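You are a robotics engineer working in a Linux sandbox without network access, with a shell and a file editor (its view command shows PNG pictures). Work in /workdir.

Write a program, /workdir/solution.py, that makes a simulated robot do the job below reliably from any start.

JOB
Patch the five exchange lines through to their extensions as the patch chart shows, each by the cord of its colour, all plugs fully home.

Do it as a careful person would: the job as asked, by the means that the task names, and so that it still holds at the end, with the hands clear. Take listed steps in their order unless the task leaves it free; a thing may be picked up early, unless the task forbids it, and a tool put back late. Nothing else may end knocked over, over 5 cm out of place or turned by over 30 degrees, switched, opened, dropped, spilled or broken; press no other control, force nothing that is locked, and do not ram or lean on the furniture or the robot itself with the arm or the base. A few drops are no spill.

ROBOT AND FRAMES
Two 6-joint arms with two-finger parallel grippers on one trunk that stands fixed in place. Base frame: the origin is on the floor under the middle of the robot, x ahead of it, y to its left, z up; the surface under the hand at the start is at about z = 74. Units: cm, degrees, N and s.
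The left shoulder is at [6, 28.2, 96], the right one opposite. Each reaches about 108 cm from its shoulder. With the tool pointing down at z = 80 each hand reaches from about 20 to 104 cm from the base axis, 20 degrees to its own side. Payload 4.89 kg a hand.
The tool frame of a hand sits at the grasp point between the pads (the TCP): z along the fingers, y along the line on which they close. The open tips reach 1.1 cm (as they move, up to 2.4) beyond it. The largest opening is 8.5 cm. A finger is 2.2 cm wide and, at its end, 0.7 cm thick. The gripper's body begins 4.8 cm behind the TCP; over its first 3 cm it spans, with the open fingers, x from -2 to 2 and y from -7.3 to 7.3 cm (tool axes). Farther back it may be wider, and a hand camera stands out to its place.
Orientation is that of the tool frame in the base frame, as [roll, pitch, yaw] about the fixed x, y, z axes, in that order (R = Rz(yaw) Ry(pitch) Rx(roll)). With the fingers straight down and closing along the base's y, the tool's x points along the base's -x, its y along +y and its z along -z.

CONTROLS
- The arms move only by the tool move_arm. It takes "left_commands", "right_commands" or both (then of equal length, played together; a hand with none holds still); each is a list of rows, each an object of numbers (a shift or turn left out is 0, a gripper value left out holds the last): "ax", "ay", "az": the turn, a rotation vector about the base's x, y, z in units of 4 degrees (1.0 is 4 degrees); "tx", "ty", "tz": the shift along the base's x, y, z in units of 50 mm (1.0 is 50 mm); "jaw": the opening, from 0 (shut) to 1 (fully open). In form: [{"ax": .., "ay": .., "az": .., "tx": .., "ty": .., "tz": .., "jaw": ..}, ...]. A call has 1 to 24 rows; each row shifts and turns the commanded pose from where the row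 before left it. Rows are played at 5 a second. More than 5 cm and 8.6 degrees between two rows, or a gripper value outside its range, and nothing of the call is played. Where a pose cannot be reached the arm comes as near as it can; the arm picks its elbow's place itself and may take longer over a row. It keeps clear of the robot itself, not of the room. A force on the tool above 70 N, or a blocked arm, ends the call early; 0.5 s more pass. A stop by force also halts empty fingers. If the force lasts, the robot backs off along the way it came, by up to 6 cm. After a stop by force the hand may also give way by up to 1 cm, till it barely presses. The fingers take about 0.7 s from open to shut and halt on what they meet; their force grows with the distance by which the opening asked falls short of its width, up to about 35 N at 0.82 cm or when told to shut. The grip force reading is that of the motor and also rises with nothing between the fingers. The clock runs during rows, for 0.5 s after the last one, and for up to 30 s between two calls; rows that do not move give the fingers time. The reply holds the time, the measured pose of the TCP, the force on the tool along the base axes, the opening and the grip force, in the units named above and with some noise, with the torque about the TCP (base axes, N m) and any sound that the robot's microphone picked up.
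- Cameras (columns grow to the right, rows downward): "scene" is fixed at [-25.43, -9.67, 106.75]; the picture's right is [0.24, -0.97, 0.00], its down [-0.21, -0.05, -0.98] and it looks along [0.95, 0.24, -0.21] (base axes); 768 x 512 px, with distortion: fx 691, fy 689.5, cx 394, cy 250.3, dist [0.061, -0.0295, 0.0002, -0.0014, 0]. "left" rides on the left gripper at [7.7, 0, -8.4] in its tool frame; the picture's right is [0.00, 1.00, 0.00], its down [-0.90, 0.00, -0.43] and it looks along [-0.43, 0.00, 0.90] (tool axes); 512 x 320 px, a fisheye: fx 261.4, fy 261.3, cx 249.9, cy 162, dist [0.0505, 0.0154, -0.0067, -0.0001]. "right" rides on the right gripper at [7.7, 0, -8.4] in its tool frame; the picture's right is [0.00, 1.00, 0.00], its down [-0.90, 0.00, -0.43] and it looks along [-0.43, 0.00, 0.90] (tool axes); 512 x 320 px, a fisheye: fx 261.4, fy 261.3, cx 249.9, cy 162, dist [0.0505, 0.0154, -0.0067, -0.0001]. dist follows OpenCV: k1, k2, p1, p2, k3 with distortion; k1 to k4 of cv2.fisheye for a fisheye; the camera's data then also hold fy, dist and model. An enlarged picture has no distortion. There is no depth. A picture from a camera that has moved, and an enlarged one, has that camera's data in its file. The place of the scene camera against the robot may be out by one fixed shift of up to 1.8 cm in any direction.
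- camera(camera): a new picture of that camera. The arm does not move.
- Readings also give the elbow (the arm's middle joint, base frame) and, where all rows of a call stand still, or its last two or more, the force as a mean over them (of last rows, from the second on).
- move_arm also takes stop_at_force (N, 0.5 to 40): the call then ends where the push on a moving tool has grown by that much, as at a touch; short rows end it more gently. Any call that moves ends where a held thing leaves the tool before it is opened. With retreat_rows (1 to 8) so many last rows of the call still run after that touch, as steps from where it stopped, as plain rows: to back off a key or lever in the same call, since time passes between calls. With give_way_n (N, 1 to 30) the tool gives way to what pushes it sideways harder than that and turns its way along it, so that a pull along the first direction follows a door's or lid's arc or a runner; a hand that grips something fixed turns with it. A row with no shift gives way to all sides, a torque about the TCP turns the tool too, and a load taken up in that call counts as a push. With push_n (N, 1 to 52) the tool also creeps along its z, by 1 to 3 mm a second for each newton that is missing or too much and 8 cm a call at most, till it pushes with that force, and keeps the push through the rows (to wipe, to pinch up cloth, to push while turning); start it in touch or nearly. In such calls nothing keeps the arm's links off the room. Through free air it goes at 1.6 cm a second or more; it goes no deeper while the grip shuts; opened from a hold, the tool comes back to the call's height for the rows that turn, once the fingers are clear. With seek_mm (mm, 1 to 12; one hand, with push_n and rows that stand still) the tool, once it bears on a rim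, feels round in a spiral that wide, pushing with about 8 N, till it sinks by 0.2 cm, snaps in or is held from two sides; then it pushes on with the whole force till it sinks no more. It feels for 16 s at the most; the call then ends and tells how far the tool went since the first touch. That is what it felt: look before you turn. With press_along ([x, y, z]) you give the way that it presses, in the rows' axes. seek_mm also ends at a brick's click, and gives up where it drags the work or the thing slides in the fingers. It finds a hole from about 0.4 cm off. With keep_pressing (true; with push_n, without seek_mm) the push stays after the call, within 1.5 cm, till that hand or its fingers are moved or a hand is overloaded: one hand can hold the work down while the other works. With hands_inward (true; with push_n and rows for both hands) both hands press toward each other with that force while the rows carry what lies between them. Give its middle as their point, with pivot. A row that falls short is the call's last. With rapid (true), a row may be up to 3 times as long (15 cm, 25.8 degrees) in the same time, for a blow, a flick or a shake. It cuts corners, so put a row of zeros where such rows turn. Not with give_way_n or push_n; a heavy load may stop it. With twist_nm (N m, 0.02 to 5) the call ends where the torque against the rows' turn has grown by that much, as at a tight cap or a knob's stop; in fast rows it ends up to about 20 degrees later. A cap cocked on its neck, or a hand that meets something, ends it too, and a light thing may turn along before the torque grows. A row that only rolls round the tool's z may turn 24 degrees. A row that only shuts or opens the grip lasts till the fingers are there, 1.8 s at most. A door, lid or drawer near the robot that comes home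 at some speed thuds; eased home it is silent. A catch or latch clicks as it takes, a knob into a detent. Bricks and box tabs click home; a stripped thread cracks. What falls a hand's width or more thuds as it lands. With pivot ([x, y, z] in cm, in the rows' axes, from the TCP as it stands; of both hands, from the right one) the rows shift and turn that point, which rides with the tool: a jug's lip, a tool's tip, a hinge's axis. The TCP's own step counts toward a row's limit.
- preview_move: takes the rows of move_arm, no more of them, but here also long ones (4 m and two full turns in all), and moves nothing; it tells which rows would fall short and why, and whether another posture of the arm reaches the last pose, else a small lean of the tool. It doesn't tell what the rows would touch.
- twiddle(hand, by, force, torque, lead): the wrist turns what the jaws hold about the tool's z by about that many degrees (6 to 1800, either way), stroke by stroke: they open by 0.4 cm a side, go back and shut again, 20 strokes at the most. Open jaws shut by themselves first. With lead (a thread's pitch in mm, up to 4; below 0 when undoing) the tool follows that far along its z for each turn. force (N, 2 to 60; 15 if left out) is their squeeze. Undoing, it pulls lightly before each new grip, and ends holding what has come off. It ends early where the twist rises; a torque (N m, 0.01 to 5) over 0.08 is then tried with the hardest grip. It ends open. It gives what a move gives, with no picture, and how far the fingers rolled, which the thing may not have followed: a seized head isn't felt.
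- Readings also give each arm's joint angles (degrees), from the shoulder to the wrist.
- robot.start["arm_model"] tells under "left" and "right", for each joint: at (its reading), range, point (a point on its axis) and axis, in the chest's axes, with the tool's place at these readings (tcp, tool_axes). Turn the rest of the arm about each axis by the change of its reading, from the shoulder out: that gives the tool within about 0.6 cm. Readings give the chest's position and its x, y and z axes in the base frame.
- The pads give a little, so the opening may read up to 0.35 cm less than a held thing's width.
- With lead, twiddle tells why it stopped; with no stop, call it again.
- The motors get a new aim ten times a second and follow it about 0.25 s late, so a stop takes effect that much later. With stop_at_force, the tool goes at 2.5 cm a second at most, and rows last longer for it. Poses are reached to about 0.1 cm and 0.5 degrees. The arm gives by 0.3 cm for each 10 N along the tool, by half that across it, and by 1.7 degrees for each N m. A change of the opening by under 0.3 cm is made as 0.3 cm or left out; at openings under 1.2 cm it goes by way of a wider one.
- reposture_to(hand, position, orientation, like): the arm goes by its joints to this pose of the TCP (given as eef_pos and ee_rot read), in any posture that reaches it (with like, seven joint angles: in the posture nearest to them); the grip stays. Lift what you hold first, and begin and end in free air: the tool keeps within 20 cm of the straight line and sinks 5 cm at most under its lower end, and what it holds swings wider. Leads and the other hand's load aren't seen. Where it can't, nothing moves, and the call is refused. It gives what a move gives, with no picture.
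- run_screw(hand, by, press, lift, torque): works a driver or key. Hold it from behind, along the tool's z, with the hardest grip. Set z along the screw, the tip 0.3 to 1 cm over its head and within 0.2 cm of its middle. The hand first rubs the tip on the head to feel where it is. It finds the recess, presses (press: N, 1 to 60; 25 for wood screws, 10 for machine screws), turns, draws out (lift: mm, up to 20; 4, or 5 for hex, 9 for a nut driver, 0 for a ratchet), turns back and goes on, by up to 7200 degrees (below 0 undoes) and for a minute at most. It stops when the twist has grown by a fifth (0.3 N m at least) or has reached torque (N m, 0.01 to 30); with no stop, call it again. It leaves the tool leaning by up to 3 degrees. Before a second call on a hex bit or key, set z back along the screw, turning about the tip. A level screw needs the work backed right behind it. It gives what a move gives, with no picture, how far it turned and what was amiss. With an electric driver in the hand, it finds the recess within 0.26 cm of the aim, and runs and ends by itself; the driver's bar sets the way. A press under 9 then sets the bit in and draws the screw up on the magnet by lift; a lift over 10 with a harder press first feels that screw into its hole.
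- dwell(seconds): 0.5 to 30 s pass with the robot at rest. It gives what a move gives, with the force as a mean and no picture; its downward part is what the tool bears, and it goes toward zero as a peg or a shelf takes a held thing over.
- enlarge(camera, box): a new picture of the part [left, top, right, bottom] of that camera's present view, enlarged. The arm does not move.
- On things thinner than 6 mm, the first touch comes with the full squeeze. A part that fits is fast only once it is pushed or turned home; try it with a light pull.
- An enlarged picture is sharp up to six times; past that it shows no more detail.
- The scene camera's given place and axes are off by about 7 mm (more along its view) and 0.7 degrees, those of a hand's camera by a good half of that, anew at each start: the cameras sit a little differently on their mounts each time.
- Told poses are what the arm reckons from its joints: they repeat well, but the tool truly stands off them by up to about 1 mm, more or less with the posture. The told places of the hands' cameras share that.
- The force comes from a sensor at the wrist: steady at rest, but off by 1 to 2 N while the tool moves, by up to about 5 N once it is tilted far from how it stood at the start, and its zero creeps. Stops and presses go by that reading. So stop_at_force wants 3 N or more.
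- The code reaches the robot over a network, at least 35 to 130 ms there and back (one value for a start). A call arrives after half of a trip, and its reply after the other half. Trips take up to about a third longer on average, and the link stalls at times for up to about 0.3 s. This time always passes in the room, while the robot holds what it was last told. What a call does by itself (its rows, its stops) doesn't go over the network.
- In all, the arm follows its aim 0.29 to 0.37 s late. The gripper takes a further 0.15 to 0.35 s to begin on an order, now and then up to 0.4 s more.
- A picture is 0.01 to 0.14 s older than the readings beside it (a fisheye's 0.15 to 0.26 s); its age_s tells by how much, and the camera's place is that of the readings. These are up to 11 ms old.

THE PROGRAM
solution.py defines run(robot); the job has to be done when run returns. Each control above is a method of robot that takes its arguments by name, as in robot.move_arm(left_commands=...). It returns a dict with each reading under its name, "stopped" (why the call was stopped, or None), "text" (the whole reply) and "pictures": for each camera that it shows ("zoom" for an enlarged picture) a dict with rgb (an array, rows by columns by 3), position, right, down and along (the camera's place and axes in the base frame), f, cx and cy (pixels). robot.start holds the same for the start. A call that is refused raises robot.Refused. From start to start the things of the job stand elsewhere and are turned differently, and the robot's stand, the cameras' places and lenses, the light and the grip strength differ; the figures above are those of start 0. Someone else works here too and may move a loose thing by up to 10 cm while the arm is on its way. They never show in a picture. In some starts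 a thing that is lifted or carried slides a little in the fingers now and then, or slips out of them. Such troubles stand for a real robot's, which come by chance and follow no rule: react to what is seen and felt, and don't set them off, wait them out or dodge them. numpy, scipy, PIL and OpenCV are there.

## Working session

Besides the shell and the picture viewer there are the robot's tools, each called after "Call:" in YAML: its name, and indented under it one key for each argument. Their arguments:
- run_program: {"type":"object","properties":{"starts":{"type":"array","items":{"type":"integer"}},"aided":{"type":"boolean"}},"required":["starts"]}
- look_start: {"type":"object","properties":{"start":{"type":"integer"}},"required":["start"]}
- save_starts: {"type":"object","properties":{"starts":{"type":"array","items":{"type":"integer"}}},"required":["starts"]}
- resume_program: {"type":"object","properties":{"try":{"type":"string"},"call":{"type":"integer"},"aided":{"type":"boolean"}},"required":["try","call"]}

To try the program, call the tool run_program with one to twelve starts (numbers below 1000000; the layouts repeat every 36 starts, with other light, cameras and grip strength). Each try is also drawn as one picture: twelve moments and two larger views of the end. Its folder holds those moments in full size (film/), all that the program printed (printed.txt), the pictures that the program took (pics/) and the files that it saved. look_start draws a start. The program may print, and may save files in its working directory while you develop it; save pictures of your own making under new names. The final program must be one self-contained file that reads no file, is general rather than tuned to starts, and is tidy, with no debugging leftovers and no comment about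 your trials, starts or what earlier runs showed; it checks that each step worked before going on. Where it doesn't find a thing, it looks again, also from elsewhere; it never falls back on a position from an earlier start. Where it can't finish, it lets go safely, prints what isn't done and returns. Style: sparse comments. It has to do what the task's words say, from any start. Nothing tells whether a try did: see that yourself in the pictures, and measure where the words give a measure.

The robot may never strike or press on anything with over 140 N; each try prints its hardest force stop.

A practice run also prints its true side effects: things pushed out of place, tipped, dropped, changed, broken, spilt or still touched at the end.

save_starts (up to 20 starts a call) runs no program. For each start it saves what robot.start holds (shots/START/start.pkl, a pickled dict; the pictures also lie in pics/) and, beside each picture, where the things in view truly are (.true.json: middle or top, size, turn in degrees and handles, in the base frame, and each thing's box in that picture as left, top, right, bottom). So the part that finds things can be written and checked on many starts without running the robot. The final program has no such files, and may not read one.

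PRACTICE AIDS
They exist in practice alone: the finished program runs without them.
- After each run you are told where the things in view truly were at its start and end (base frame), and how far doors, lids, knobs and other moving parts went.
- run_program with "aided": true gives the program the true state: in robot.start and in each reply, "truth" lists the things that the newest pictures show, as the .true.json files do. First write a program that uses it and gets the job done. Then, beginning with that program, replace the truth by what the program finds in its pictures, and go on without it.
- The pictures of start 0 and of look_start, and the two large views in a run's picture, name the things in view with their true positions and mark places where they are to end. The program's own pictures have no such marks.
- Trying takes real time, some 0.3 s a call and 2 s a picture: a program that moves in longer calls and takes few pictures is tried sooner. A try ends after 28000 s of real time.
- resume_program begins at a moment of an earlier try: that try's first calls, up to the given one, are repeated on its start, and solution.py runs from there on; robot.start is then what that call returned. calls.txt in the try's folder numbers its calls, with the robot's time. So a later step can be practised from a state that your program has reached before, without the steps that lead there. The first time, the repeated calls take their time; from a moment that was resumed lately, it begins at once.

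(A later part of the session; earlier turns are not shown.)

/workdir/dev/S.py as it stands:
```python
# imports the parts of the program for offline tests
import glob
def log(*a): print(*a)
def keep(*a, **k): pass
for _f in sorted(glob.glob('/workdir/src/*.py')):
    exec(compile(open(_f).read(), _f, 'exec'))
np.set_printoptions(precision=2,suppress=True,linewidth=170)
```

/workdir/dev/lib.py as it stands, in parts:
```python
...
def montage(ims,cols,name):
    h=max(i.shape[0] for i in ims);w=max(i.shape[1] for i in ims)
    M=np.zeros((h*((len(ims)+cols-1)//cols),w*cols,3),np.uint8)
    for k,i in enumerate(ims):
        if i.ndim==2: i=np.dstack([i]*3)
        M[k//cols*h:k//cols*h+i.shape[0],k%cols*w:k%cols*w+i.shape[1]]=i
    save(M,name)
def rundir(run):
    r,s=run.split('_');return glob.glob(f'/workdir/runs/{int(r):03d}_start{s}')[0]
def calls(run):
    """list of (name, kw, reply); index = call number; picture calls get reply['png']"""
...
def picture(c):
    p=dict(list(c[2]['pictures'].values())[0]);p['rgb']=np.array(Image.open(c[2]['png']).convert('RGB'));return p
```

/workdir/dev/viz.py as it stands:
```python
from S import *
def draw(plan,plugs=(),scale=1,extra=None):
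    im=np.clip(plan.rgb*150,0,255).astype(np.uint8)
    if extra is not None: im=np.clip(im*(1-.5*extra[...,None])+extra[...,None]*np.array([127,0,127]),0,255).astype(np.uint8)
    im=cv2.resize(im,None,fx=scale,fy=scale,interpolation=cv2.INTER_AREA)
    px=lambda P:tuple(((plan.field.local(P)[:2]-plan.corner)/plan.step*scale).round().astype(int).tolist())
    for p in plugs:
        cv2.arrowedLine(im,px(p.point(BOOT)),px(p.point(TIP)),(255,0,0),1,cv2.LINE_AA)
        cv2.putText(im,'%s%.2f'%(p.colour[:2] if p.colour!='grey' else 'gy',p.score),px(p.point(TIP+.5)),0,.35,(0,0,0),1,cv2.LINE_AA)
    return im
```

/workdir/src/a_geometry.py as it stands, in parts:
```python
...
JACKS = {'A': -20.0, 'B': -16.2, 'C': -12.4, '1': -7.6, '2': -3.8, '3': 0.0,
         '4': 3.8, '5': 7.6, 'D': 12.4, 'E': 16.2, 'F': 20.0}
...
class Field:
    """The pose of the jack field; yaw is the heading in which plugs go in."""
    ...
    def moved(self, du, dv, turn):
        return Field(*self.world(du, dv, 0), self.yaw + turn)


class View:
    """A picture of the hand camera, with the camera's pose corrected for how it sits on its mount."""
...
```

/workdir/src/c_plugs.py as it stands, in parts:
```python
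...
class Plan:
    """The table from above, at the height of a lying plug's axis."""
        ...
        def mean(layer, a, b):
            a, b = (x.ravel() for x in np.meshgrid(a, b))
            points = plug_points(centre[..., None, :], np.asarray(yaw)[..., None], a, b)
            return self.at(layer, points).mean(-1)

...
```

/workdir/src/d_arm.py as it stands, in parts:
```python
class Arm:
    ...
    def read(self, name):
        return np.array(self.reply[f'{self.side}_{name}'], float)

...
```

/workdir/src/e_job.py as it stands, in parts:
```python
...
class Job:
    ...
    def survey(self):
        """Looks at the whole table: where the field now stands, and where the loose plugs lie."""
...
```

View /workdir/view/a.png

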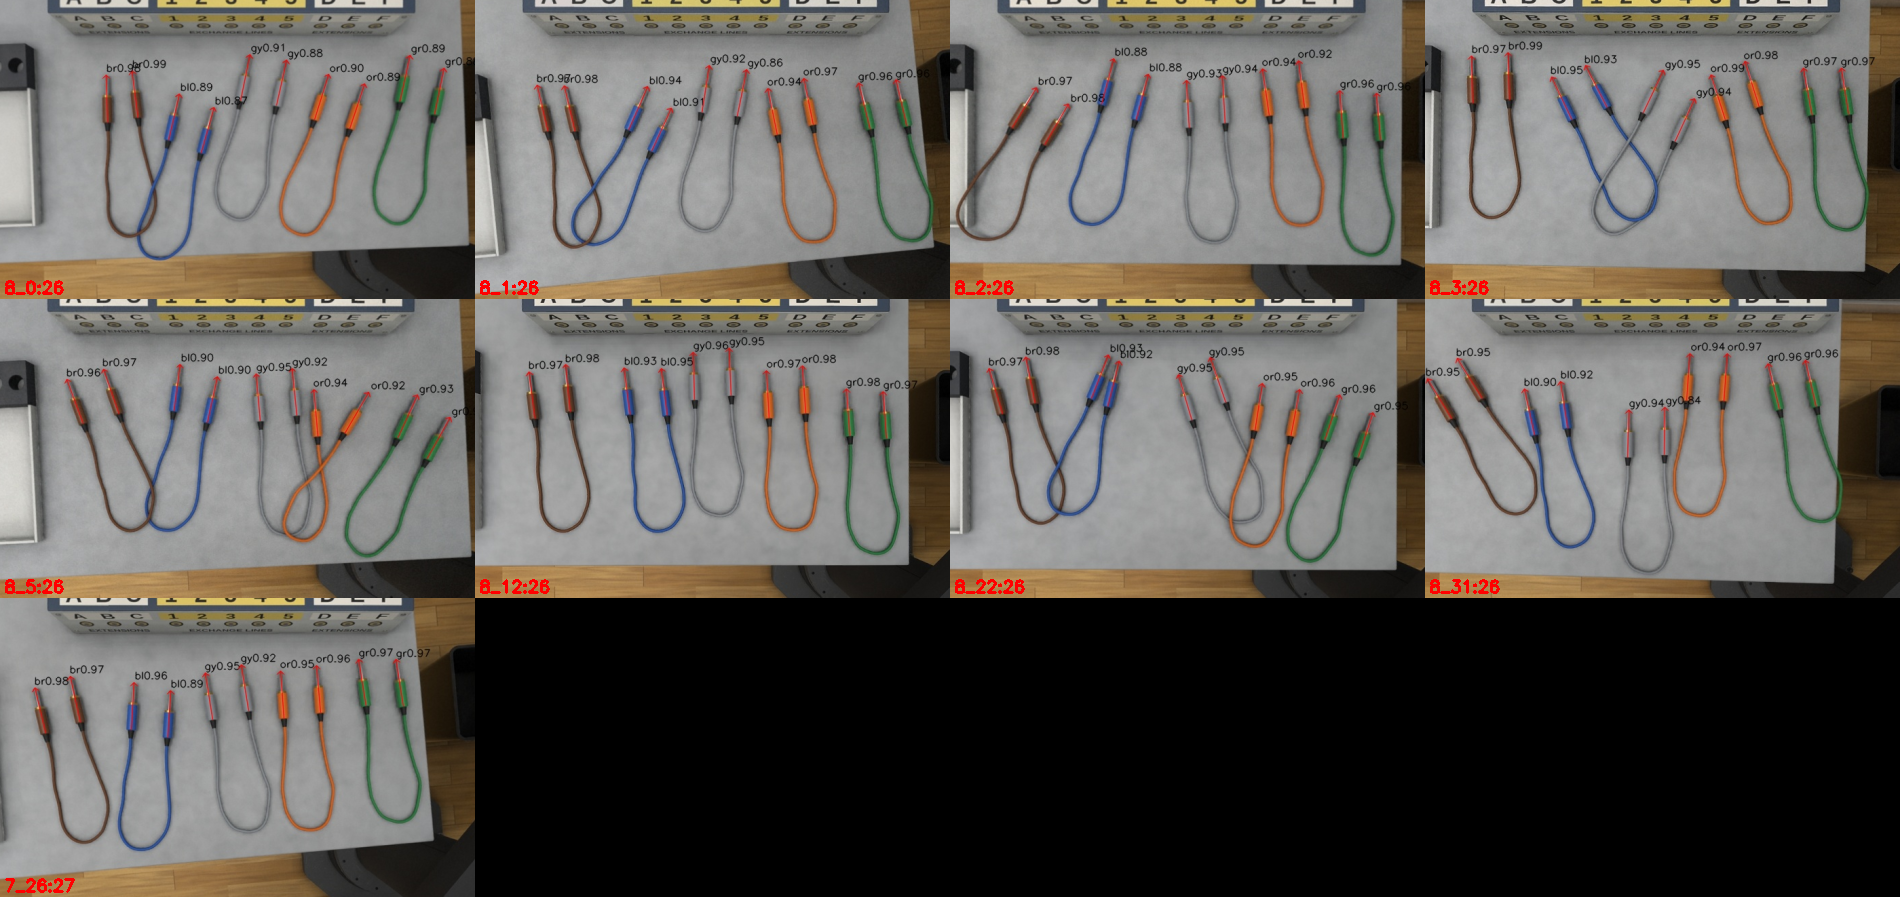

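View /workdir/view/b.png

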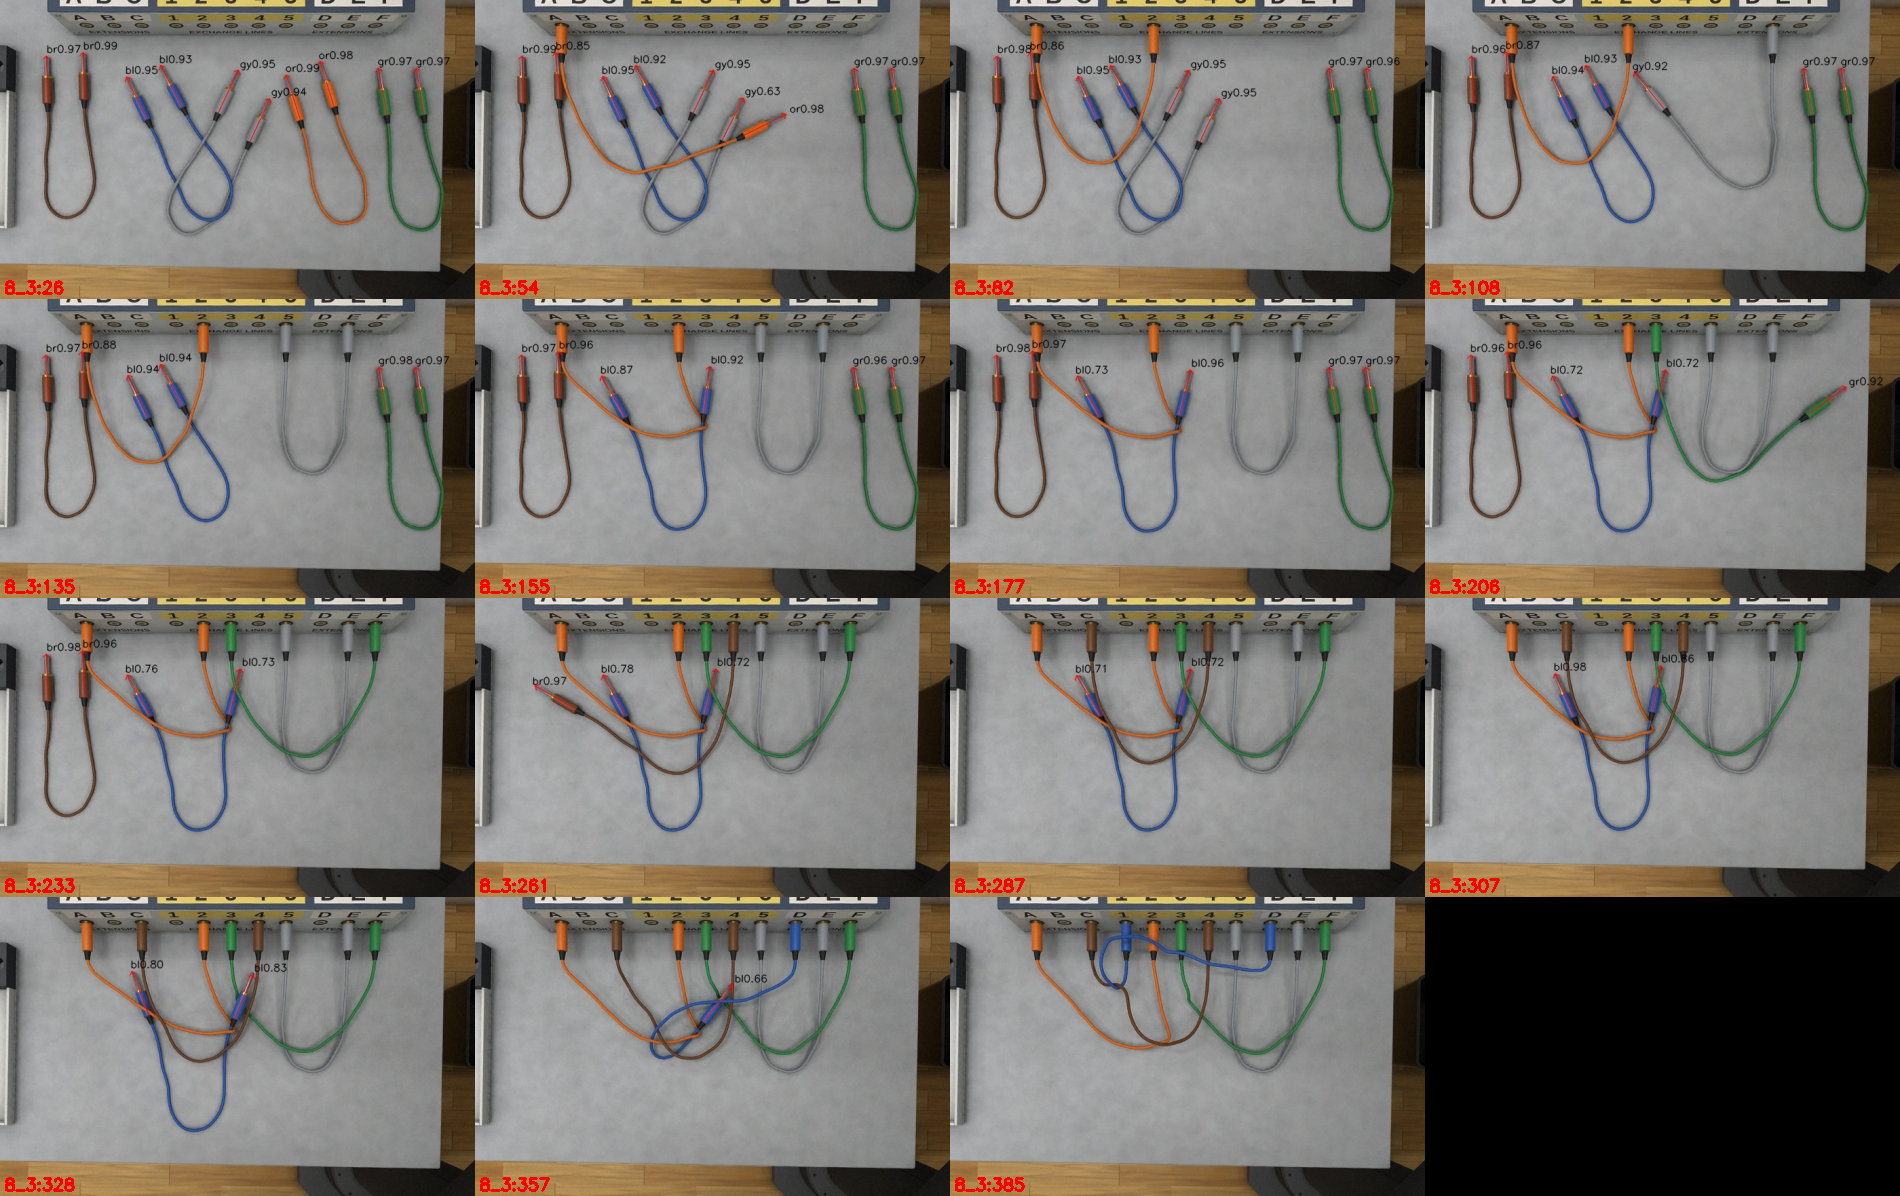

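```bash
cd /workdir && git init -q 2>/dev/null; cp -r src /workdir/dev/src_008 && cat > dev/st.py <<'E'
# offline survey states: state('8_3',135) -> (plan, plugs, views, placed)
from S import *
import lib,re
num=lambda s:[float(x) for x in re.findall(r'-?\d+\.?\d*',s)]
_C={}
def state(run,n):
    C=_C.setdefault(run,None) or lib.calls(run);_C[run]=C
    L=open(lib.rundir(run)+'/log.txt').read().split('\n')
    f=num([l for l in L if ' field ' in l][0]);F=Field(*f[2:6]);mount=np.array(f[6:12]);placed={}
    for l in L:
        if not l or not l[0].isdigit() or int(l.split()[0])>n: continue
        if ' survey ' in l: x=num(l);F=F.moved(x[2],x[3],x[5])
        if '==' in l: col,jack=l.split()[-2:]
        if ' eased' in l: placed[jack]=col
    views=[View(lib.picture(C[k]),mount) for k in range(n-5,n+1)]
    return F,views,placed
E
cat > dev/t13.py <<'E'
from st import *
import viz
ims=[]
for run,n in (('8_3',233),('8_0',26),('8_2',26),('8_5',26),('8_12',None),('8_2',None)):
    if n is None: n=int(sorted(glob.glob(lib.rundir(run)+'/k*survey.jpg'))[-1].split('/k')[-1][:4])
    F,views,placed=state(run,n)
    P=Plan(views,F,(-44,44,-8,42),0.1)
    light=P.rgb.mean(-1)
    bare=(np.ptp(P.rgb,axis=-1)<0.15*light)&(light>0.55)&(light<1.2)&P.seen&~P.blocked
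    im=viz.draw(P,extra=np.float32(~bare)*.6)
    for c in set(placed.values()):
        js=sorted(JACKS[j] for j in placed if placed[j]==c)
        if len(js)==2:
            h=(js[1]-js[0])/2;D=5.2+np.sqrt(17.6**2-h**2);t=np.linspace(0,np.pi,30);v0=5.2+(D-5.2)*(1-h/10)*.9
            pts=np.c_[np.mean(js)+h*np.cos(t),v0+(D-v0)*np.sin(t)]
            cv2.polylines(im,[np.int32((pts-P.corner)/P.step)],False,(255,255,0),1)
    ims.append(cv2.resize(im,None,fx=.72,fy=.72,interpolation=cv2.INTER_AREA))
lib.montage(ims,3,'a')
E
cd dev && python t13.py
```

```text
(no output)
```

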